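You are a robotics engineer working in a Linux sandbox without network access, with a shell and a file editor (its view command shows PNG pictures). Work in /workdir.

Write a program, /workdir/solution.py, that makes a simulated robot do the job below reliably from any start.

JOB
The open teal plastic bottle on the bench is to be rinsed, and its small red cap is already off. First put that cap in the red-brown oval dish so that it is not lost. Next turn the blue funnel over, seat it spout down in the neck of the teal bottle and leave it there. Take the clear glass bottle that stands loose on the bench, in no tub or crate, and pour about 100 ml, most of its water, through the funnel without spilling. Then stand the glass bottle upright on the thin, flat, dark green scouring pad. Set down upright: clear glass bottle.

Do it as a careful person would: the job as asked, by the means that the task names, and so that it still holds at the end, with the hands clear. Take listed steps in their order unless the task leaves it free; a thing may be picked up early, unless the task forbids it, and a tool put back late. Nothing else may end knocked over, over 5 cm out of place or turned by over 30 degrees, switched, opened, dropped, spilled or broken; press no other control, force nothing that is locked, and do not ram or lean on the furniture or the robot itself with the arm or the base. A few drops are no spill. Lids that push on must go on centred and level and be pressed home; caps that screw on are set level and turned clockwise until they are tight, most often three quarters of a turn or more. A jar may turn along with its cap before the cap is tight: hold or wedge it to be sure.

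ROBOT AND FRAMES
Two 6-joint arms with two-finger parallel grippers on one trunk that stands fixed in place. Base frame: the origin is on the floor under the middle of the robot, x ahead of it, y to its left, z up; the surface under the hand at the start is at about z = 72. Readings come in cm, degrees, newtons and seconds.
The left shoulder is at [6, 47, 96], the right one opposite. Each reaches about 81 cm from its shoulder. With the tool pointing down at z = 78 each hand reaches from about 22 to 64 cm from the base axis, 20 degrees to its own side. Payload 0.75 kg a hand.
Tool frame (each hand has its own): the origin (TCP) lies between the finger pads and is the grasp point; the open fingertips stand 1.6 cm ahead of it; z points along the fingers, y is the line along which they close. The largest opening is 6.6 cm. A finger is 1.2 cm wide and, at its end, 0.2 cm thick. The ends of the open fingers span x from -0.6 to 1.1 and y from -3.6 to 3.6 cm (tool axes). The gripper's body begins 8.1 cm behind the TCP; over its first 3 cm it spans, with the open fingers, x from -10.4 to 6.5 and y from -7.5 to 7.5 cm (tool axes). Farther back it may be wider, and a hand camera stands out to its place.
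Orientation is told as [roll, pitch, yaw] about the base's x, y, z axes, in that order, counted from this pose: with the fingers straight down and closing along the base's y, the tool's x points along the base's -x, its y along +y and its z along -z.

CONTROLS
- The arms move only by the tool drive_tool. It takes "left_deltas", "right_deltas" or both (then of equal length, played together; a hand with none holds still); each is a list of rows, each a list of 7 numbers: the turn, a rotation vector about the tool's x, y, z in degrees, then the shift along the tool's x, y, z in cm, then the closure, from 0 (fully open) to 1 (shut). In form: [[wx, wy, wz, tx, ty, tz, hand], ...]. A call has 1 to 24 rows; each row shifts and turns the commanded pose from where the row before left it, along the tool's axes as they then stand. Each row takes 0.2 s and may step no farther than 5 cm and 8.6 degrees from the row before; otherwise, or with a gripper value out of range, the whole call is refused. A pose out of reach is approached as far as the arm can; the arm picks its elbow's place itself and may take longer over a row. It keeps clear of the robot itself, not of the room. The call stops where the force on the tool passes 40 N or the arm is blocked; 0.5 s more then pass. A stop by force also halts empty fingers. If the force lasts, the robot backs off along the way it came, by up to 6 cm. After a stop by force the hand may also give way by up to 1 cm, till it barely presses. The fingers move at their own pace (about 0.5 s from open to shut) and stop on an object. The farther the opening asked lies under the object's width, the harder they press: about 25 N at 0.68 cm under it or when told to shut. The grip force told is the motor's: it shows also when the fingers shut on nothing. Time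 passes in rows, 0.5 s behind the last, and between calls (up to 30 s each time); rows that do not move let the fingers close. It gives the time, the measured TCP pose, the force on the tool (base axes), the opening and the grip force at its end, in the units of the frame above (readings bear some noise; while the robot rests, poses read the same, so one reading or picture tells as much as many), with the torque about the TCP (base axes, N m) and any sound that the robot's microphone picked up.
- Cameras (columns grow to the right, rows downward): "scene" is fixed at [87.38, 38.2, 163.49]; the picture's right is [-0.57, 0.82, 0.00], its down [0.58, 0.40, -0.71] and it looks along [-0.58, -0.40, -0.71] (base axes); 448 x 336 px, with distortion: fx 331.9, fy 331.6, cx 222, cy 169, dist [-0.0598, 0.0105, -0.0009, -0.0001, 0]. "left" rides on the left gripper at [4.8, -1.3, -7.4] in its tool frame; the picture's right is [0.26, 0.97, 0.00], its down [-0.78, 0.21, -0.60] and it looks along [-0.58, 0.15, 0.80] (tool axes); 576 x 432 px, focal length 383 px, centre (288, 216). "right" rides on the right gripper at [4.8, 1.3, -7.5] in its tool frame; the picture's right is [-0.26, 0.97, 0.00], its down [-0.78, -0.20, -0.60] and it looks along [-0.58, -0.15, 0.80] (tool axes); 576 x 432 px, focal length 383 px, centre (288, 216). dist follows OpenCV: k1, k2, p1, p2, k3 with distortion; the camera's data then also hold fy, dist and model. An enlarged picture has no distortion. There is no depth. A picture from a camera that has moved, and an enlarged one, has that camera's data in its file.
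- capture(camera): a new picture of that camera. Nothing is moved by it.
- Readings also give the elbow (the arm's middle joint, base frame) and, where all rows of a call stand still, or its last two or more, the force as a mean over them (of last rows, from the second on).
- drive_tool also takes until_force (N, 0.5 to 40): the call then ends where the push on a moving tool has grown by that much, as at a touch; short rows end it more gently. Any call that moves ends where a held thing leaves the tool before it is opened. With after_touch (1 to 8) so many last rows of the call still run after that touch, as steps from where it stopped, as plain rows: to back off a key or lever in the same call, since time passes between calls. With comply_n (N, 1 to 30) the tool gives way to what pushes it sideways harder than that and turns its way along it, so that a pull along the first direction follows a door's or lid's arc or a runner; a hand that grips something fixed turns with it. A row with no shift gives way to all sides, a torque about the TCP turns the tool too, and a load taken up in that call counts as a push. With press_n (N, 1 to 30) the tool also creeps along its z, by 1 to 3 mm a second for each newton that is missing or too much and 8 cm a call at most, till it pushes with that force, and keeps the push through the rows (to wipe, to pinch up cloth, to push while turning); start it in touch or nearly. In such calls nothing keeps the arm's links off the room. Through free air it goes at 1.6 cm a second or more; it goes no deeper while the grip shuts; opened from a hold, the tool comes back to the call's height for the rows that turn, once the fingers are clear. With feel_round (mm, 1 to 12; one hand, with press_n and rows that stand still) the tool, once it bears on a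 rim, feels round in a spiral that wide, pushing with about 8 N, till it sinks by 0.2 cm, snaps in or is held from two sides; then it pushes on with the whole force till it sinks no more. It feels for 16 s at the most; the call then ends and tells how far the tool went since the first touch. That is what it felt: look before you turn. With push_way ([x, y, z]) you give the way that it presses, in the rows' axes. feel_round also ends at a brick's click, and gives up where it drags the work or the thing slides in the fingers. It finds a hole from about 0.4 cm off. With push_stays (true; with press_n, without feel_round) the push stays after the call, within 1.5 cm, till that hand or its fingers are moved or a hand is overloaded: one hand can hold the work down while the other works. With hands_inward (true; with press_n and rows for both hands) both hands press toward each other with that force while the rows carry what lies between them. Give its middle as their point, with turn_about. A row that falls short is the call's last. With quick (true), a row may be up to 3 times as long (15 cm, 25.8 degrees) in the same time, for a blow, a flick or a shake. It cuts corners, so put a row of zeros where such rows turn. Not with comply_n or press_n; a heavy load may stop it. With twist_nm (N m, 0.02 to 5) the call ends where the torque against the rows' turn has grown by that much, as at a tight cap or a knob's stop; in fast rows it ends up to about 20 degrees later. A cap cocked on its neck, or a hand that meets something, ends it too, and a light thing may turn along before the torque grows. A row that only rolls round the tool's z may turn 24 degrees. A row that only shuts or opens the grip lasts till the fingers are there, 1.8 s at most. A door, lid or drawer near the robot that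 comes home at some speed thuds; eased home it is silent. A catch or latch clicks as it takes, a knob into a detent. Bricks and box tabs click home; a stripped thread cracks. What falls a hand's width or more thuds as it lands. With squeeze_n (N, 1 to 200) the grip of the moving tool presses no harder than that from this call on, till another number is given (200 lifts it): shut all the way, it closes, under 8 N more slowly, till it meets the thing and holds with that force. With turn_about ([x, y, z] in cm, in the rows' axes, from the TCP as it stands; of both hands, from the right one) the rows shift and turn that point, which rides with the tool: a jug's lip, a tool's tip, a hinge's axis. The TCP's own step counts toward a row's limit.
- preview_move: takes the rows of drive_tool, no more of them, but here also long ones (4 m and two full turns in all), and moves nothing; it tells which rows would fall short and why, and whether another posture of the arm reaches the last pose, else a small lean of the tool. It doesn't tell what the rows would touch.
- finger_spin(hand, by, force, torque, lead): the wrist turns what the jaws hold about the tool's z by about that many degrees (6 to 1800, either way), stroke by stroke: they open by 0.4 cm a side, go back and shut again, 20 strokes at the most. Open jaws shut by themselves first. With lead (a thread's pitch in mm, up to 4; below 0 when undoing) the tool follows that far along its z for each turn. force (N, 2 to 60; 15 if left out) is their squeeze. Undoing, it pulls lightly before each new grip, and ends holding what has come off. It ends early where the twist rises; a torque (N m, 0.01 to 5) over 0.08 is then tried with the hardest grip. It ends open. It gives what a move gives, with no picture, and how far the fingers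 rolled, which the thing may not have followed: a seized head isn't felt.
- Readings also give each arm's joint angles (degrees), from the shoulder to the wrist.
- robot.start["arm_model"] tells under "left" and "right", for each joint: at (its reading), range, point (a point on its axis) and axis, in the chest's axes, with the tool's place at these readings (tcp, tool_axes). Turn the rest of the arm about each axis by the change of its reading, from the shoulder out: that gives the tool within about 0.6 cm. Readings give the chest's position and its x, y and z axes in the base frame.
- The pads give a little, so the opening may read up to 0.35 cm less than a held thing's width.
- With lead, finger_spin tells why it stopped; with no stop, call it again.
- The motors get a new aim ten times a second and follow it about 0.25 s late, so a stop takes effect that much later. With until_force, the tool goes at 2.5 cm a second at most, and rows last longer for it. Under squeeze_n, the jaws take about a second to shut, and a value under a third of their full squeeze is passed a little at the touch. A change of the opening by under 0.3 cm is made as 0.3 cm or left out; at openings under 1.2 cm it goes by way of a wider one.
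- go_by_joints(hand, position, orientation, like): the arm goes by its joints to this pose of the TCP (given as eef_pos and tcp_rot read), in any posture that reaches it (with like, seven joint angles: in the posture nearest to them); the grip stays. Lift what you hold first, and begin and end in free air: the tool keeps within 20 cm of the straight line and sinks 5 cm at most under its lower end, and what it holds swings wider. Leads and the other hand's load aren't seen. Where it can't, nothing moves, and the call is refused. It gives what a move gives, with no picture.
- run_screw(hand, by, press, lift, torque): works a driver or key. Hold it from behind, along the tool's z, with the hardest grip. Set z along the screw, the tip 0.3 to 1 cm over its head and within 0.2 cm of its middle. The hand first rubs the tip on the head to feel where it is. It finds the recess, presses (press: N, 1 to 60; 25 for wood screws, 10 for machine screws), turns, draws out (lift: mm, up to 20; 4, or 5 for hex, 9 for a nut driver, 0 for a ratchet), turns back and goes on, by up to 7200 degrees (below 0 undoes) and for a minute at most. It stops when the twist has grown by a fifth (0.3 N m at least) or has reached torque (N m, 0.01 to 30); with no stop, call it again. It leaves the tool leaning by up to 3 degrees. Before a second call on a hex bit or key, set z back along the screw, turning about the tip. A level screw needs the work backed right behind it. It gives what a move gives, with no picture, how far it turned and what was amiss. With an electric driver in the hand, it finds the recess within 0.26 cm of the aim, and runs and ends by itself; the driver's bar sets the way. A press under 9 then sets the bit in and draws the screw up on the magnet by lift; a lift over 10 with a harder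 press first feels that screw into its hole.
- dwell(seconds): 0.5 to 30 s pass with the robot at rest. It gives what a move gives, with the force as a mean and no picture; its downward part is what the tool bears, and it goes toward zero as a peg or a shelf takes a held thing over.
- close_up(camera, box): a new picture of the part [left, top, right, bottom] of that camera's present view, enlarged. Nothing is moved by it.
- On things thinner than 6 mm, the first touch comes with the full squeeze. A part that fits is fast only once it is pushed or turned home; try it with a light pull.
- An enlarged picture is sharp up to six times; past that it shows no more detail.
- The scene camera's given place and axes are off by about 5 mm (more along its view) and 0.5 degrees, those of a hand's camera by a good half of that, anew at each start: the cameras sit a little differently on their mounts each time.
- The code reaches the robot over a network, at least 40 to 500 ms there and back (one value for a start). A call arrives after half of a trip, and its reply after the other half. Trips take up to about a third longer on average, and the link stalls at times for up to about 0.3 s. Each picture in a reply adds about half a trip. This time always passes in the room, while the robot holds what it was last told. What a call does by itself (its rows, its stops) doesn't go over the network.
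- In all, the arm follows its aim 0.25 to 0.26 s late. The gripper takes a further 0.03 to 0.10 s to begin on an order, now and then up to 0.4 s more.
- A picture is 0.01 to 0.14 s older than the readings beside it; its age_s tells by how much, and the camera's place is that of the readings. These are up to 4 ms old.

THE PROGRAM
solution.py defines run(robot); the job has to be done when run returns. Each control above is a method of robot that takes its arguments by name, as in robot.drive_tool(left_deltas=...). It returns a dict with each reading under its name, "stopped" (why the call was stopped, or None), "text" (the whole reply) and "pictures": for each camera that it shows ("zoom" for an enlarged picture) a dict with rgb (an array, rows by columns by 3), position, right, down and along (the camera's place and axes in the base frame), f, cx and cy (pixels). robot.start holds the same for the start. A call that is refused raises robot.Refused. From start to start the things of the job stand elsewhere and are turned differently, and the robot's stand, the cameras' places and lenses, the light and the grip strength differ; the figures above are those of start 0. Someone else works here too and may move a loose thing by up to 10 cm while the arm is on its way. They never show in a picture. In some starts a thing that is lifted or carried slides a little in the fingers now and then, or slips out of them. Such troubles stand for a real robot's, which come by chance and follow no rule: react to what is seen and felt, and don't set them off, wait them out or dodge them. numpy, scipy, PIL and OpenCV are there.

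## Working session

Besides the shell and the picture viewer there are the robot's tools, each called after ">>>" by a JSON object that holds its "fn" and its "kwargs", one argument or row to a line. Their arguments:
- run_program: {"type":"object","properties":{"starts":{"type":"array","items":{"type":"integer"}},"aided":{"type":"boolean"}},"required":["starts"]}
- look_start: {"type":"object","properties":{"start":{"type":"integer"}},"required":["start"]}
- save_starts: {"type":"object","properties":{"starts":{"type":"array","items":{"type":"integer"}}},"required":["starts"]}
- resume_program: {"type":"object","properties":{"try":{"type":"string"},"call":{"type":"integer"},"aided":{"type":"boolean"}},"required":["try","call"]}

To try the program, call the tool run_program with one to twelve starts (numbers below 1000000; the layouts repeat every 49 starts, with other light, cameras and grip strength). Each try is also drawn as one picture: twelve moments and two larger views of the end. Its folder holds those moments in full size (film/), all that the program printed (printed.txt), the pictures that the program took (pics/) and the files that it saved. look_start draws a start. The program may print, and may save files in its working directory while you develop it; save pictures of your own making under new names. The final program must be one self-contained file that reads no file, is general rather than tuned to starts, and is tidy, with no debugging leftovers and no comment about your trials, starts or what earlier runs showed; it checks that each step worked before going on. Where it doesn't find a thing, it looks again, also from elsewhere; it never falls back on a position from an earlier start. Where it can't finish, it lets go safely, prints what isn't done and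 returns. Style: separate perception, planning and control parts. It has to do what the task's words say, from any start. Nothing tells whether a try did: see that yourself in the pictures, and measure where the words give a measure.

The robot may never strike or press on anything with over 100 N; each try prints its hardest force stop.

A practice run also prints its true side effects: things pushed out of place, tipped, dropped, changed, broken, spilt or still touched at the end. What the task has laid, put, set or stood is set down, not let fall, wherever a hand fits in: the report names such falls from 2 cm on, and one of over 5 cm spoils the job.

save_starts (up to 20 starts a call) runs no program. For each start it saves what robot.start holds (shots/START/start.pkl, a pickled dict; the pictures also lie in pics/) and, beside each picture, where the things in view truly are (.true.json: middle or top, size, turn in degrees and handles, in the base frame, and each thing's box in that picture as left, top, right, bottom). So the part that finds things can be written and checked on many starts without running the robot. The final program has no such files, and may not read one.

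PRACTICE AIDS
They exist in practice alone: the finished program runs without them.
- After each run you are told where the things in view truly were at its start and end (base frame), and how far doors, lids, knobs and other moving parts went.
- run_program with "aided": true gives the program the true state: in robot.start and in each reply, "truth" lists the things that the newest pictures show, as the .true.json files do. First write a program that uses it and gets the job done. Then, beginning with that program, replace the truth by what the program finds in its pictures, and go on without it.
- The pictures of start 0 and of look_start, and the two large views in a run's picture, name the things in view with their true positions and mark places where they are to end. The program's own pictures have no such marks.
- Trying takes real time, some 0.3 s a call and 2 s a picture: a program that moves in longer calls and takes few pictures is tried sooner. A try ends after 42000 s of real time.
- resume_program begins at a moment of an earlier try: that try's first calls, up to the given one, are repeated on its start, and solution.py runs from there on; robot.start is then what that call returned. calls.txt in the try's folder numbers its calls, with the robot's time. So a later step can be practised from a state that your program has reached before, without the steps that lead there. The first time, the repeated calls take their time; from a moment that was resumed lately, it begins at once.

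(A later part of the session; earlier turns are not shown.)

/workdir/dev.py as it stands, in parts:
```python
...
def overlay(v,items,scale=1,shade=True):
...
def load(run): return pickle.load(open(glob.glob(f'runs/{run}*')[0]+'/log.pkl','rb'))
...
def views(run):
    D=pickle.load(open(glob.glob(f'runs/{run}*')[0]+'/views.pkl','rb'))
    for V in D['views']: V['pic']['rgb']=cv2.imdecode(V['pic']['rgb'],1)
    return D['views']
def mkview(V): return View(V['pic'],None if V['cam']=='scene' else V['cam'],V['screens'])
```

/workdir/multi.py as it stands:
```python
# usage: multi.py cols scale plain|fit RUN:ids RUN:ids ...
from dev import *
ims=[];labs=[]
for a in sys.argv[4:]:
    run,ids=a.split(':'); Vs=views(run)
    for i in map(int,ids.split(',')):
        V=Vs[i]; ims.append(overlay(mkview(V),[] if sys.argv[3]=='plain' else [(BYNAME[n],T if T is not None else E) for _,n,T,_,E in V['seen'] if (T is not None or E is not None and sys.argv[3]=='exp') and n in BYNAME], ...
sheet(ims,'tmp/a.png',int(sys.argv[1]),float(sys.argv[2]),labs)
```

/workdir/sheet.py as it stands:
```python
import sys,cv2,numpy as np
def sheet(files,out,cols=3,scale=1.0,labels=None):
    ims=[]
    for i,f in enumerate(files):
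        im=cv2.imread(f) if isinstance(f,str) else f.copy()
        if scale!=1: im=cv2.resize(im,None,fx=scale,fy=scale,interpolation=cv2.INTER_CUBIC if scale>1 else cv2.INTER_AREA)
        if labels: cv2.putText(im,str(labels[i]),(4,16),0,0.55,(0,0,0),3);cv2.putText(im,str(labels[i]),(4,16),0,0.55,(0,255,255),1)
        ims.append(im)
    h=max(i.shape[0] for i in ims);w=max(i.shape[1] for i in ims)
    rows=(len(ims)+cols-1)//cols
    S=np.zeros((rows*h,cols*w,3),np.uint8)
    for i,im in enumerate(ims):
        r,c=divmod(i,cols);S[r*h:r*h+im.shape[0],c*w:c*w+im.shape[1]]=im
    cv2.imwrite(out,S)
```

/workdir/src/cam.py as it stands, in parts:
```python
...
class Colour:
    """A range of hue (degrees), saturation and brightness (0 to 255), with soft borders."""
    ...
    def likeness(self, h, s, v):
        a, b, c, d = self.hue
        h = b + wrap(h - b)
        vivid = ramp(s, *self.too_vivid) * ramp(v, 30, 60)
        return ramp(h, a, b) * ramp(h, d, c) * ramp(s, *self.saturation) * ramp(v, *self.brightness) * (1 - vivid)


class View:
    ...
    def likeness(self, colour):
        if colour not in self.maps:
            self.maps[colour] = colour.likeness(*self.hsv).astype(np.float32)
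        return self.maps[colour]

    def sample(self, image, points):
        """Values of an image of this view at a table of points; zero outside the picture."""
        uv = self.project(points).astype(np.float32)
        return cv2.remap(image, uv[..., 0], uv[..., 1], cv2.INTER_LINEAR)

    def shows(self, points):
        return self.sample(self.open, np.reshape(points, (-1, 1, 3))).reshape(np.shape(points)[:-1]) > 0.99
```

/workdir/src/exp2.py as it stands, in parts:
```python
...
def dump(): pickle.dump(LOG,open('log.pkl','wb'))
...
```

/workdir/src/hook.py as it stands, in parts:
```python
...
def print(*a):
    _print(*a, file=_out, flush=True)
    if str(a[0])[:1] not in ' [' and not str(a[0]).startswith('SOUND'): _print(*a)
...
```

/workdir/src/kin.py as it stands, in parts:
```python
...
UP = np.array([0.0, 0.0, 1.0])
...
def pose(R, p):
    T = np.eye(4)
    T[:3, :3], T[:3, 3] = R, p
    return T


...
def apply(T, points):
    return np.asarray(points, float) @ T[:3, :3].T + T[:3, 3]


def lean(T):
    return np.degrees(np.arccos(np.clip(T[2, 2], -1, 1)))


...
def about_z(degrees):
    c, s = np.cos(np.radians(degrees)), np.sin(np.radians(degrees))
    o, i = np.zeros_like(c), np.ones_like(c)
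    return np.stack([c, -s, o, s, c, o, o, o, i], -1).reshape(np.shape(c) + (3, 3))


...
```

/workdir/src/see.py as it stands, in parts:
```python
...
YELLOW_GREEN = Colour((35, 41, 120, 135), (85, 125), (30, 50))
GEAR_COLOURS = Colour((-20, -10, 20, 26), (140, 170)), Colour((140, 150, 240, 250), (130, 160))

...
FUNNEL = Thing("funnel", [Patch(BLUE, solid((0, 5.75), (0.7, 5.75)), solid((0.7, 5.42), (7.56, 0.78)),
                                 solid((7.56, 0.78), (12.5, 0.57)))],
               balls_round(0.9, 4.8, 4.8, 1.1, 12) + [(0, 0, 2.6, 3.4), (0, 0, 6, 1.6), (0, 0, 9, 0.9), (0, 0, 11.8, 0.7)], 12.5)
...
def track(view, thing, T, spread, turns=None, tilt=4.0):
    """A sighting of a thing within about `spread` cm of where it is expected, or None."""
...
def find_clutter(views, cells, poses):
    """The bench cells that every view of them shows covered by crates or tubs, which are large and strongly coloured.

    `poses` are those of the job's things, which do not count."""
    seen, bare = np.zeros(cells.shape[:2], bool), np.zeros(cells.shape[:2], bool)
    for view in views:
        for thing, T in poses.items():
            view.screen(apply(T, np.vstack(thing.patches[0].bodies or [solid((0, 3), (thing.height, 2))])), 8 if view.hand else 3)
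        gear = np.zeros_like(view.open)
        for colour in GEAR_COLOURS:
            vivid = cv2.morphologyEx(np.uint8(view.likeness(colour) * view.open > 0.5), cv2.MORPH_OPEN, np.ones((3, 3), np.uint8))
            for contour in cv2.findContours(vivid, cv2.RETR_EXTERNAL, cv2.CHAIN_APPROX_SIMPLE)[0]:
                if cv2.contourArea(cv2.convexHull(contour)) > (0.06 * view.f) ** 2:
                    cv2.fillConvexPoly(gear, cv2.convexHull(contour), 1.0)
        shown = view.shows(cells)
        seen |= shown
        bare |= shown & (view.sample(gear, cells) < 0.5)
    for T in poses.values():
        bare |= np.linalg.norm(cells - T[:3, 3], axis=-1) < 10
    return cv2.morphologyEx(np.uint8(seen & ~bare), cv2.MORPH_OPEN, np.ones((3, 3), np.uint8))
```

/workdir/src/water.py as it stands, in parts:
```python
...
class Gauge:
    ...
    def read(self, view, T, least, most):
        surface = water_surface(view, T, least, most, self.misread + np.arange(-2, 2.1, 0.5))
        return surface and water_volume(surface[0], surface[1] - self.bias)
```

View /workdir/tmp/a.png

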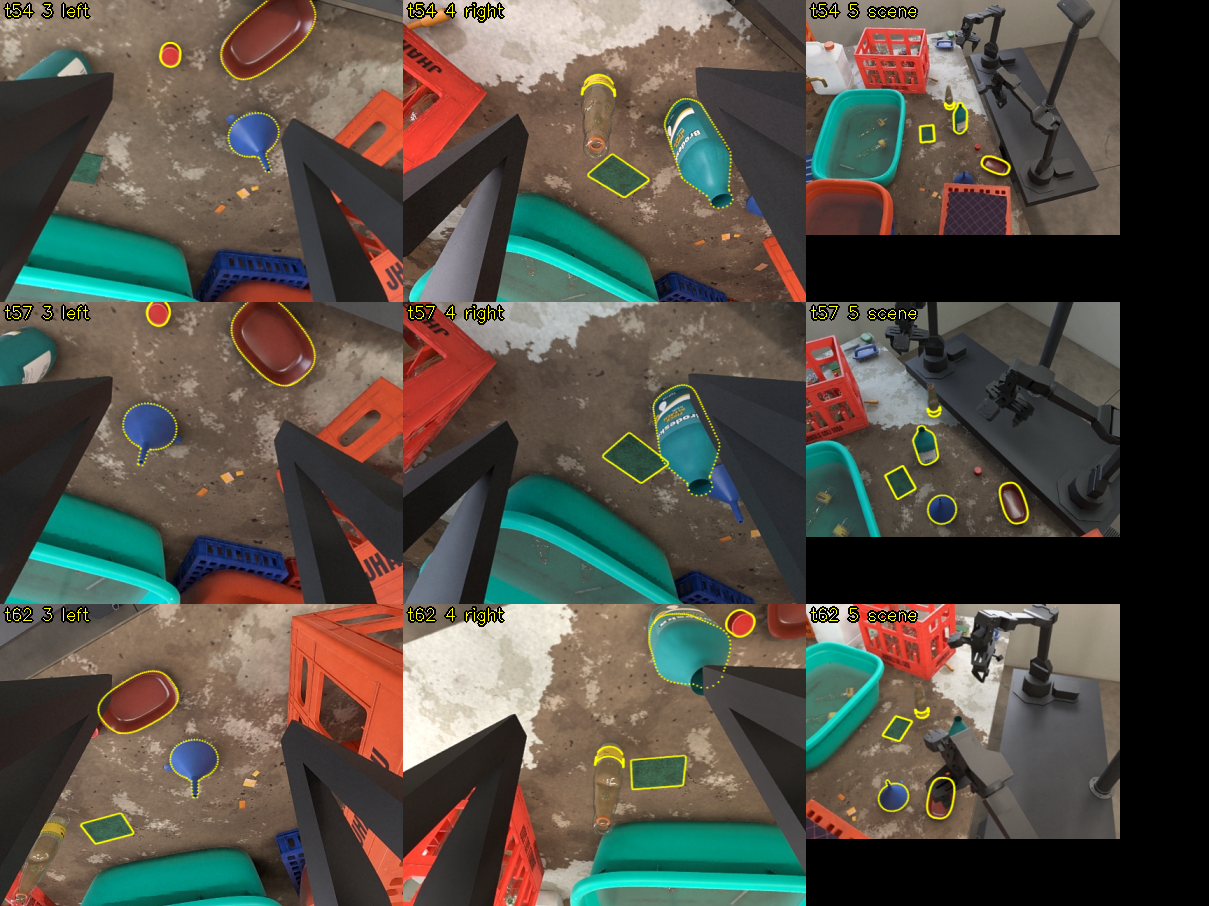

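```bash
cd /workdir && python - <<'E'
s=open('src/see.py').read()
s=s.replace('''        shown = view.shows(cells)
        seen |= shown
        bare |= shown & (view.sample(gear, cells) < 0.5)
''','''        shown, covered = view.shows(cells), view.sample(gear, cells) > 0.5
        seen |= shown & covered
        bare |= shown & ~covered & (view.sample(cv2.blur(view.likeness(CUSHION), (9, 9)), cells) < 0.2)
''')
s=s.replace('''GEAR_COLOURS =''','''CUSHION = Colour((230, 245, 345, 355), (20, 40), (5, 12))
GEAR_COLOURS =''')
open('src/see.py','w').write(s)
E
python t_clut.py
```

```text
(no output)
```

View /workdir/tmp/a.png

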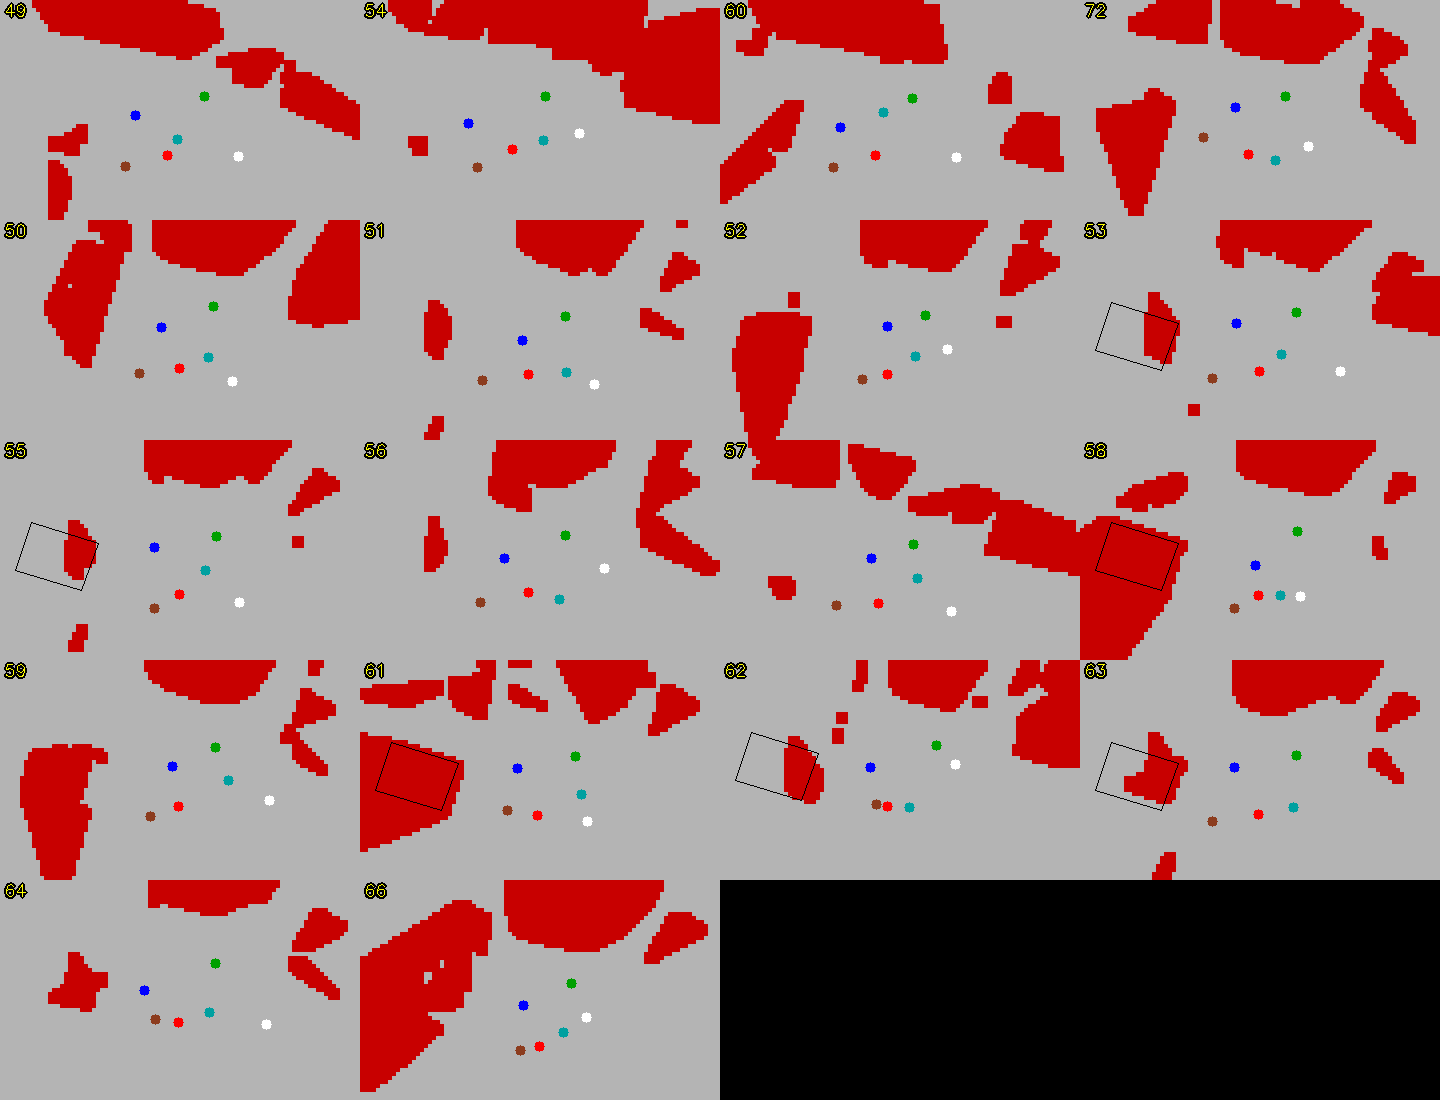

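>>> {"fn": "save_starts", "kwargs": {
  "starts": [21,22,27,30,41,44]
}}

```text
shots/21: start.pkl, 
shots/22: start.pkl, 
shots/27: start.pkl, 
shots/30: start.pkl, 
shots/41: start.pkl, 
shots/44: start.pkl, 
```

```bash
cd /workdir
sed -n 1,5p runs/029_start59/calls.txt | cut -c1-200; grep -v spot runs/029_start59/trace.txt | cut -c1-160 | tail -32
```

```text
1 2.7 s drive_tool
2 4.4 s drive_tool
3 4.5 s capture
4 4.9 s capture
5 5.2 s capture
  plan left (array([ 56.,  18., 110., -18.,  45.,  68.]), array([21.4, 24.8, 10.3, 10.9, 21.1])) 0.1s
  v10 c28 left track oval dish: [33.42 14.32 72.15] ax [-0.  0.  1.] sup 1.03 vis 0.19 
[49s c32] let_go left  
  v11 c39 left track oval dish: [32.95 14.32 72.27] ax [ 0.   -0.02  1.  ] sup 0.77 vis 0.51 
  cap in dish None
  plan left (array([ 59.,  13., 114.,  -5.,  49.,  47.]), array([ 9.5, 25. , 12.5,  7.5, 21.1])) 0.1s
  v12 c41 left track oval dish: [32.51 14.23 72.28] ax [-0.07 -0.04  1.  ] sup 0.87 vis 0.79 
  cap in dish (array([ 1.76,  0.33, -0.04]), np.float64(1.0))
[59s c41] seat_funnel
[59s c41] pick left funnel   
[59s c41] inspect left funnel
  plan left (array([49., 27., 72., -5., 67., 20.]), array([16.8, 19. , 22.3, 25.5, 19.9])) 0.1s
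  plan left (array([ 39.,  50., 103.,  -1., -58.,   0.]), array([ 3.9, 36.3,  3.9, 15.1, 14.6])) 0.1s
[67s c44] close_in left funnel  
  v14 c46 left track funnel: NONE
[69s c47] inspect left funnel
  plan left (array([40., 27., 72.,  1., 66., -5.]), array([16.7, 25.1, 22.3, 28.5, 18.1])) 0.1s
  plan left (array([ 40.,  47., 106.,  -0., -52.,   0.]), array([ 4.1, 36.1,  5. , 15.2, 14.7])) 0.1s
[79s c50] close_in left funnel  
  v16 c52 left track funnel: NONE
[81s c53] inspect left funnel
  plan left (array([41., 26., 74.,  1., 65., -4.]), array([16.7, 24.7, 22.3, 27.9, 18.4])) 0.1s
  plan left (array([ 40.,  47., 105.,  -0., -52.,   0.]), array([ 4.1, 36.1,  5. , 15.2, 14.7])) 0.1s
[90s c56] close_in left funnel  
  v18 c58 left track funnel: NONE
[93s c59] inspect left funnel
  plan left (array([41., 26., 74.,  1., 65., -4.]), array([16.7, 24.7, 22.3, 27.9, 18.4])) 0.1s
  plan left (array([ 40.,  47., 105.,  -0., -52.,   0.]), array([ 4.1, 36.1,  5. , 15.2, 14.7])) 0.1s
[102s c62] close_in left funnel  
  v20 c64 left track funnel: NONE
Giving up: the funnel could not be picked up.
Not done: seat the funnel in the teal bottle; pour 100 ml through the funnel; stand the glass bottle on the pad.
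```

```bash
cd /workdir && python multi.py 3 0.8 exp 029_start59:13,14,16; grep "spot funnel" runs/029_start59/trace.txt | cut -c1-150
```

```text
  v3 c3 left spot funnel: [60.68  6.54 70.74] ax [-0.04 -0.07  1.  ] sup 0.93 vis 1.00 err [3.84 3.51]
  v5 c5 scene spot funnel: [55.96  2.68 71.98] ax [0. 0. 1.] sup 0.95 vis 1.00 err [-0.89 -0.36]
  v6 c7 left spot funnel: [57.61  2.12 71.68] ax [-0.05 -0.04  1.  ] sup 0.87 vis 0.92 err [ 0.77 -0.91]
  v13 c43 left spot funnel: [58.46  3.77 71.94] ax [-0.05 -0.06  1.  ] sup 0.91 vis 1.00 err [1.62 0.74]
  v15 c49 left spot funnel: [57.75  3.83 71.01] ax [-0.04 -0.07  1.  ] sup 0.91 vis 1.00 err [0.91 0.8 ]
  v17 c55 left spot funnel: [57.81  3.78 71.05] ax [-0.04 -0.07  1.  ] sup 0.90 vis 1.00 err [0.96 0.75]
  v19 c61 left spot funnel: [57.78  3.79 71.06] ax [-0.04 -0.07  1.  ] sup 0.92 vis 1.00 err [0.94 0.76]
```

View /workdir/tmp/a.png

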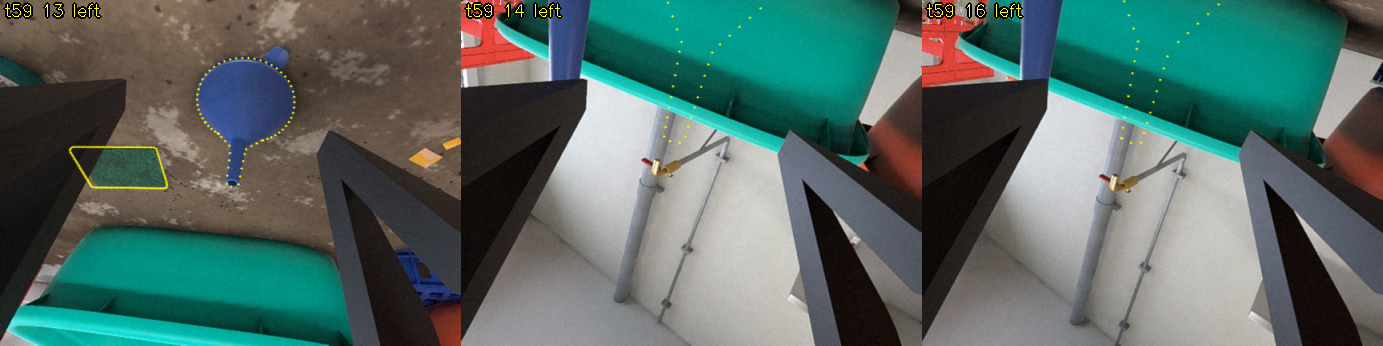

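```bash
cd /workdir && python - <<'E'
from dev import *
Vs=views('029_start59')
for i in (13,14,15,16,18):
    V=Vs[i]; v=mkview(V); print(i,V['cam'],'tcp',V['T'][:3,3],'z',V['T'][:3,2],'eye',v.eye,'age',V['pic'].get('age_s'))
    for t in V['truth']:
        if t['name']=='funnel': print('   ',t)
    for f,n,T,s,E in V['seen']:
        if n=='funnel': print('    ',f,None if T is None else T[:3,3],None if E is None else E[:3,3])
E
sed -n 40,50p runs/029_start59/calls.txt | cut -c1-200; ls runs/029_start59/film | head -20
```

```text
13 left tcp [42.25  7.75 95.74] z [ 0.22 -0.12 -0.97] eye [ 36.03   9.79 101.72] age 0.03
    {'name': 'funnel', 'centre': [56.1, 3.7, 78.2], 'size': [13.5, 11.5, 12.5], 'yaw': 138.0, 'tilt': 0, 'foot_top_z': [72.0, 84.5]}
     spot [58.46  3.77 71.94] None
14 left tcp [52.37  8.82 81.54] z [ 0.76 -0.64 -0.1 ] eye [45.64 12.94 77.5 ] age 0.021
    {'name': 'funnel', 'centre': [56.1, 3.7, 78.2], 'size': [13.5, 11.5, 12.5], 'yaw': 138.0, 'tilt': 0, 'foot_top_z': [72.0, 84.5]}
     track None [58.46  3.77 72.  ]
15 left tcp [46.72 12.03 93.38] z [ 0.15 -0.15 -0.98] eye [41.44 15.53 99.68] age 0.038
    {'name': 'funnel', 'centre': [56.1, 3.7, 78.2], 'size': [13.5, 11.5, 12.5], 'yaw': 138.0, 'tilt': 0, 'foot_top_z': [72.0, 84.5]}
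     spot [57.75  3.83 71.01] None
16 left tcp [51.78  9.01 82.05] z [ 0.76 -0.63 -0.17] eye [44.84 13.22 78.48] age 0.039
    {'name': 'funnel', 'centre': [56.1, 3.7, 78.2], 'size': [13.5, 11.5, 12.5], 'yaw': 138.0, 'tilt': 0, 'foot_top_z': [72.0, 84.5]}
     track None [57.75  3.83 72.  ]
18 left tcp [51.82  8.82 82.1 ] z [ 0.75 -0.64 -0.17] eye [44.9  13.11 78.55] age 0.024
    {'name': 'funnel', 'centre': [56.1, 3.7, 78.2], 'size': [13.5, 11.5, 12.5], 'yaw': 138.0, 'tilt': 0, 'foot_top_z': [72.0, 84.5]}
     track None [57.81  3.78 72.  ]
40 58.8 s drive_tool
41 59.0 s capture
42 61.9 s drive_tool
43 62.1 s capture
44 67.1 s drive_tool
45 68.0 s drive_tool
46 68.1 s capture
47 69.1 s drive_tool
48 73.8 s drive_tool
49 74.0 s capture
50 78.8 s drive_tool
00_0s.png
01_13s.png
02_19s.png
03_29s.png
04_41s.png
05_47s.png
06_59s.png
07_67s.png
08_79s.png
09_91s.png
10_97s.png
11_105s.png
```

View /workdir/runs/029_start59/film.png

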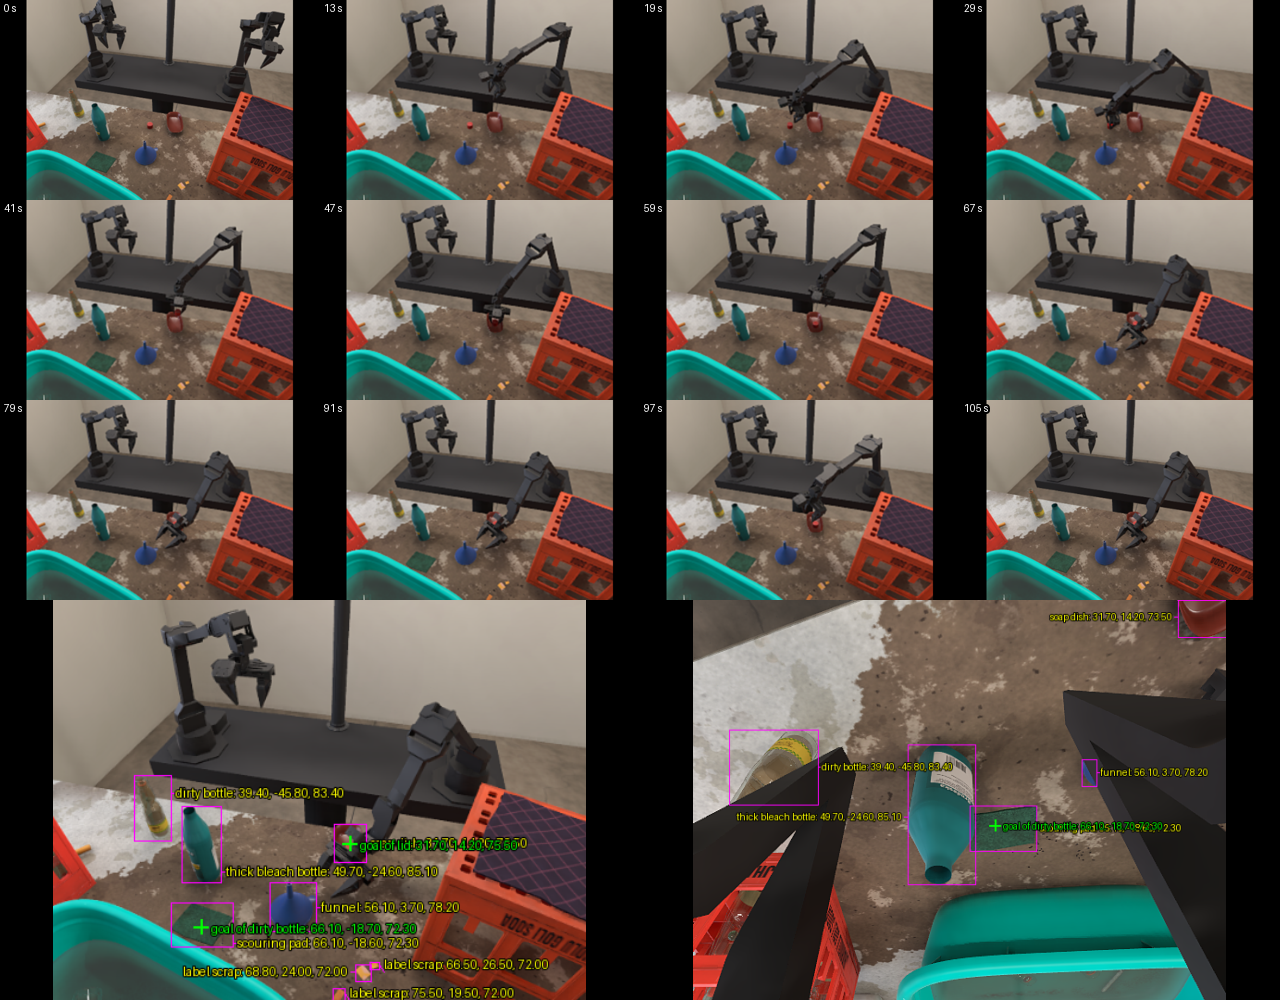

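```bash
cd /workdir && python - <<'E'
from dev import *
Vs=views('029_start59')
ims=[]
for i in (16,):
    V=Vs[i]; v=mkview(V)
    print([ (t['name'],t.get('box')) for t in V['truth']])
    Tt=pose(np.eye(3),[56.84,3.03,72])
    for sp in (3,5,6):
        s=track(v,FUNNEL,pose(np.eye(3),[57.75,3.83,72]),sp); print(sp, s and (s.T[:3,3],s.support,s.in_view))
    im=overlay(v,[(FUNNEL,Tt)]+([(FUNNEL,s.T)] if s else []),1.5); ims.append(im)
V=views('029_start58')[14]; ims.append(overlay(mkview(V),[(FUNNEL,V['seen'][0][2]),(FUNNEL,V['seen'][0][4])],1.5))
sheet(ims,'tmp/a.png',2,0.8,['',''])
E
```

```text
[('lid', None), ('soap dish', None), ('funnel', None), ('thick bleach bottle', None), ('dirty bottle', None), ('scouring pad', None), ('label scrap', None), ('label scrap', None), ('label scrap', None)]
3 None
5 (array([53.51,  1.  , 70.91]), np.float64(1.0), np.float64(0.14130434782608695))
6 (array([53.22,  1.4 , 70.33]), np.float64(1.0), np.float64(0.13186813186813187))
```

View /workdir/tmp/a.png

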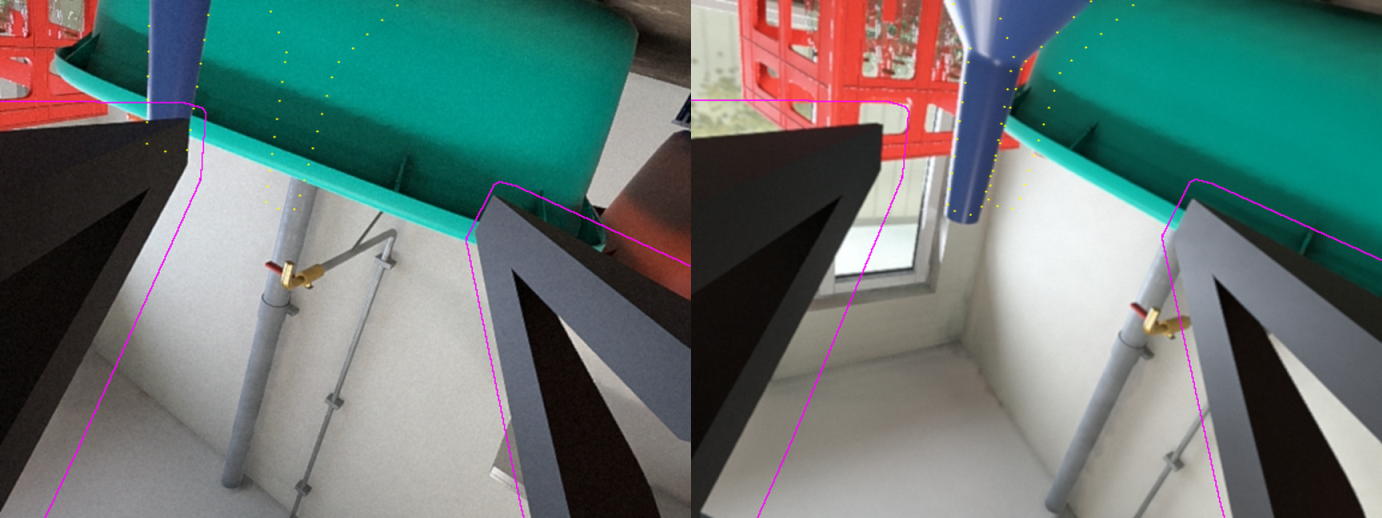

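```bash
cd /workdir && python - <<'E'
from dev import *
NM={'red cap':'lid','funnel':'funnel','glass bottle':'dirty bottle'}
for d in sorted(glob.glob('runs/02[6789]_*')):
    try: Vs=pickle.load(open(d+'/views.pkl','rb'))['views']
    except Exception: continue
    out={}
    for V in Vs:
        if V['cam']=='scene' or not V['truth']: continue
        for f,n,T,s,E in V['seen']:
            if f=='track' and T is not None and n in NM and V['gap']>6:
                t=[t for t in V['truth'] if t['name']==NM[n]]
                if not t or t[0]['foot_top_z'][0]>72.2: continue
                t=t[0]; c=np.r_[np.array(t['centre'][:2])-(about_z(t['yaw'])[:2,0] if n=='funnel' else 0),72]
                h={'red cap':2.3,'funnel':8.7,'glass bottle':7.8}[n]
                if np.linalg.norm(V['T'][:3,3]-apply(T,h*UP))<12:
                    out.setdefault(n,[]).append((apply(T,h*UP)-c-h*UP,lean(T),np.linalg.norm(T[:3,3]-E[:3,3])))
    if out: print(d[5:],' | '.join(f"{n[:5]} {v[-1][0].round(1)} {v[-1][1]:.1f}deg first jump {v[0][2]:.1f}" for n,v in out.items()))
E
```

```text
026_start49 red c [ 1.4  0.4 -0.7] 0.5deg first jump 1.8 | funne [ 0.   0.8 -0.1] 1.7deg first jump 0.4 | glass [ 1.2 -0.6  1. ] 1.7deg first jump 2.9
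026_start54 red c [-0.1 -0.8 -0. ] 3.2deg first jump 0.9 | funne [-1.  -1.2 -1.1] 3.3deg first jump 2.1 | glass [-0.2 -0.1  0.4] 3.4deg first jump 0.7
026_start60 red c [ 0.1  0.5 -0.4] 2.0deg first jump 1.0 | funne [-0.4  0.3 -0.4] 2.1deg first jump 0.9 | glass [ 0.6 -0.4  0.8] 3.2deg first jump 1.3
026_start72 red c [ 0.4  0.6 -0.5] 1.7deg first jump 1.1 | funne [ 0.1  0.8 -0.4] 2.2deg first jump 0.6 | glass [ 0.9 -0.4  0.7] 0.7deg first jump 1.9
027_start50 glass [1.1 0.3 1.2] 2.5deg first jump 3.9
027_start51 glass [ 0.8 -0.6  1.5] 2.6deg first jump 2.5
027_start52 glass [-1.3  1.3  1.7] 3.7deg first jump 2.9
027_start53 glass [-0.5  1.3 -1.2] 4.9deg first jump 2.2
027_start55 glass [ 0.3  1.2 -0.2] 1.9deg first jump 1.2
027_start56 glass [-1.1  2.   1.1] 4.4deg first jump 3.9
028_start52 glass [-1.2  1.3  1.7] 3.7deg first jump 2.9
028_start55 glass [ 0.3  1.2 -0.2] 1.8deg first jump 1.1
028_start56 glass [-1.1  2.   1.1] 4.4deg first jump 3.7
029_start57 red c [ 0.2  0.2 -0.4] 1.3deg first jump 1.0 | funne [ 0.  -0.2 -0.1] 3.6deg first jump 1.7 | glass [2.2 0.4 0.8] 1.7deg first jump 2.4
029_start58 red c [-0.6 -0.6  0.1] 1.4deg first jump 0.9 | funne [-1.2 -0.2 -0.1] 0.8deg first jump 1.8
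029_start59 red c [-0.  -0.4 -0.5] 4.9deg first jump 1.2
029_start61 red c [ 0.1 -0.1 -0.5] 1.5deg first jump 1.1
029_start63 red c [ 0.4  0.6 -0.5] 1.7deg first jump 1.2 | funne [-0.3 -0.1 -0.4] 2.2deg first jump 1.2 | glass [1.  0.4 1. ] 2.3deg first jump 2.0
029_start64 red c [-0.3  0.2 -0.5] 0.8deg first jump 1.1
029_start66 red c [ 0.1  0.7 -0.1] 1.8deg first jump 1.0 | funne [ 1.  -0.1 -0.9] 1.8deg first jump 1.7
```

```bash
cd /workdir && cat > mklay.py <<'E'
from dev import *
L=pickle.load(open('tmp/lay.pkl','rb'))
NM={'lid':'red cap','soap dish':'oval dish','funnel':'funnel','thick bleach bottle':'teal bottle','dirty bottle':'glass bottle','scouring pad':'scouring pad'}
def add(s,ts,done):
    for t in ts:
        n=NM.get(t['name'])
        if n and n not in done:
            done.add(n); c=np.array(t['centre'][:2])-(about_z(t['yaw'])[:2,0] if n=='funnel' else 0)
            L[s][n]=pose(about_z(t.get('yaw',98.0)),[*c,72])
done={s:set() for s in range(49)}
for s in range(49):
    for n,T in L[s].items(): L[s][n]=pose(about_z(np.degrees(np.arctan2(T[1,0],T[0,0]))),[*T[:2,3],72])
    for f in glob.glob(f'shots/{s}/pics/*.true.json'):
        d=json.load(open(f)); add(s,d if isinstance(d,list) else d['things'],done[s])
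for d in sorted(glob.glob('runs/*/views.pkl')):
    s=int(d.split('start')[1].split('/')[0])%49
    try: Vs=pickle.load(open(d,'rb'))['views']
    except Exception: continue
    if int(d[5:8])<26: continue
    for V in Vs[:6]: add(s,V['truth'] or [],done[s])
for s in range(49):
    miss=[n for n in NM.values() if n not in L[s]]
    if miss: print(s,miss)
pickle.dump(L,open('tmp/lay2.pkl','wb'))
for s in range(49): print(s, (L[s]['scouring pad'][:2,3]).round(1) if 'scouring pad' in L[s] else None,end='; ')
E
python mklay.py; python - <<'E'
import pickle,glob,numpy as np
for d in sorted(glob.glob('/workdir/runs/02[6-9]*/views.pkl')):
    Vs=pickle.load(open(d,'rb'))['views']
    ts={t['name']:t for V in Vs[:6] for t in V['truth'] or []}
    if 'seat pad' in ts and 'scouring pad' in ts: print(d[14:26],np.array(ts['seat pad']['corners'])[:,:2].ravel()-np.tile(ts['scouring pad']['centre'][:2],4))
E
```

```text
21 ['oval dish']
22 ['scouring pad']
27 ['glass bottle']
30 ['glass bottle']
41 ['scouring pad']
44 ['funnel', 'glass bottle']
0 [ 61.1 -13.6]; 1 [ 66.1 -18.6]; 2 [ 61.1 -13.7]; 3 [ 61.1 -13.6]; 4 [ 61.1 -18.6]; 5 [61.1 -3.6]; 6 [ 61.1 -18.6]; 7 [ 61.1 -13.7]; 8 [56.1 -8.6]; 9 [ 61.1 -18.7]; 10 [ 66.1 -18.6]; 11 [61.1 -8.6]; 12 [ 61.1 -18.6]; 13 [ 66.1 -18.6]; 14 [ 61.1 -18.6]; 15 [ 66.1 -18.7]; 16 [ 66.1 -13.7]; 17 [ 56.1 -18.7]; 18 [55.  -9.4]; 19 [ 59.2 -13.5]; 20 [ 61.2 -13.9]; 21 [ 66.8 -18.4]; 22 None; 23 [ 61.1 -13.7]; 24 [ 55.9 -17.8]; 25 [ 60.2 -12.5]; 26 [ 61.1 -18.6]; 27 [ 61.7 -12.4]; 28 [ 66.9 -19.2]; 29 [61.1 -3.6]; 30 [ 61.2 -13.9]; 31 [ 66.1 -13.7]; 32 [56.1 -8.6]; 33 [59.1 -8. ]; 34 [ 65.4 -13.8]; 35 [ 62.3 -12.8]; 36 [ 65.4 -14.3]; 37 [ 62.7 -20.1]; 38 [ 65.3 -14.3]; 39 [ 55.7 -19. ]; 40 [ 66.1 -17.8]; 41 None; 42 [ 60.2 -13.3]; 43 [ 59.2 -12.9]; 44 [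 67.2 -19.2]; 45 [ 66.1 -18.6]; 46 [ 59.4 -18. ]; 47 [ 65.4 -18.3]; 48 [ 66.1 -13.7]; 027_start53/ [  6.5  91.9 -17.2 100.  -27.4  66.6  -3.7  58.5]
027_start55/ [  6.5  91.9 -17.2 100.  -27.4  66.6  -3.7  58.5]
028_start55/ [  6.5  91.9 -17.2 100.  -27.4  66.6  -3.7  58.5]
029_start58/ [  6.6  91.9 -17.2 100.1 -27.4  66.7  -3.7  58.5]
029_start61/ [  6.5  91.9 -17.2 100.  -27.4  66.6  -3.7  58.5]
029_start62/ [  6.5  91.9 -17.2 100.  -27.4  66.6  -3.7  58.5]
029_start63/ [  6.5  91.9 -17.2 100.  -27.4  66.6  -3.7  58.5]
```

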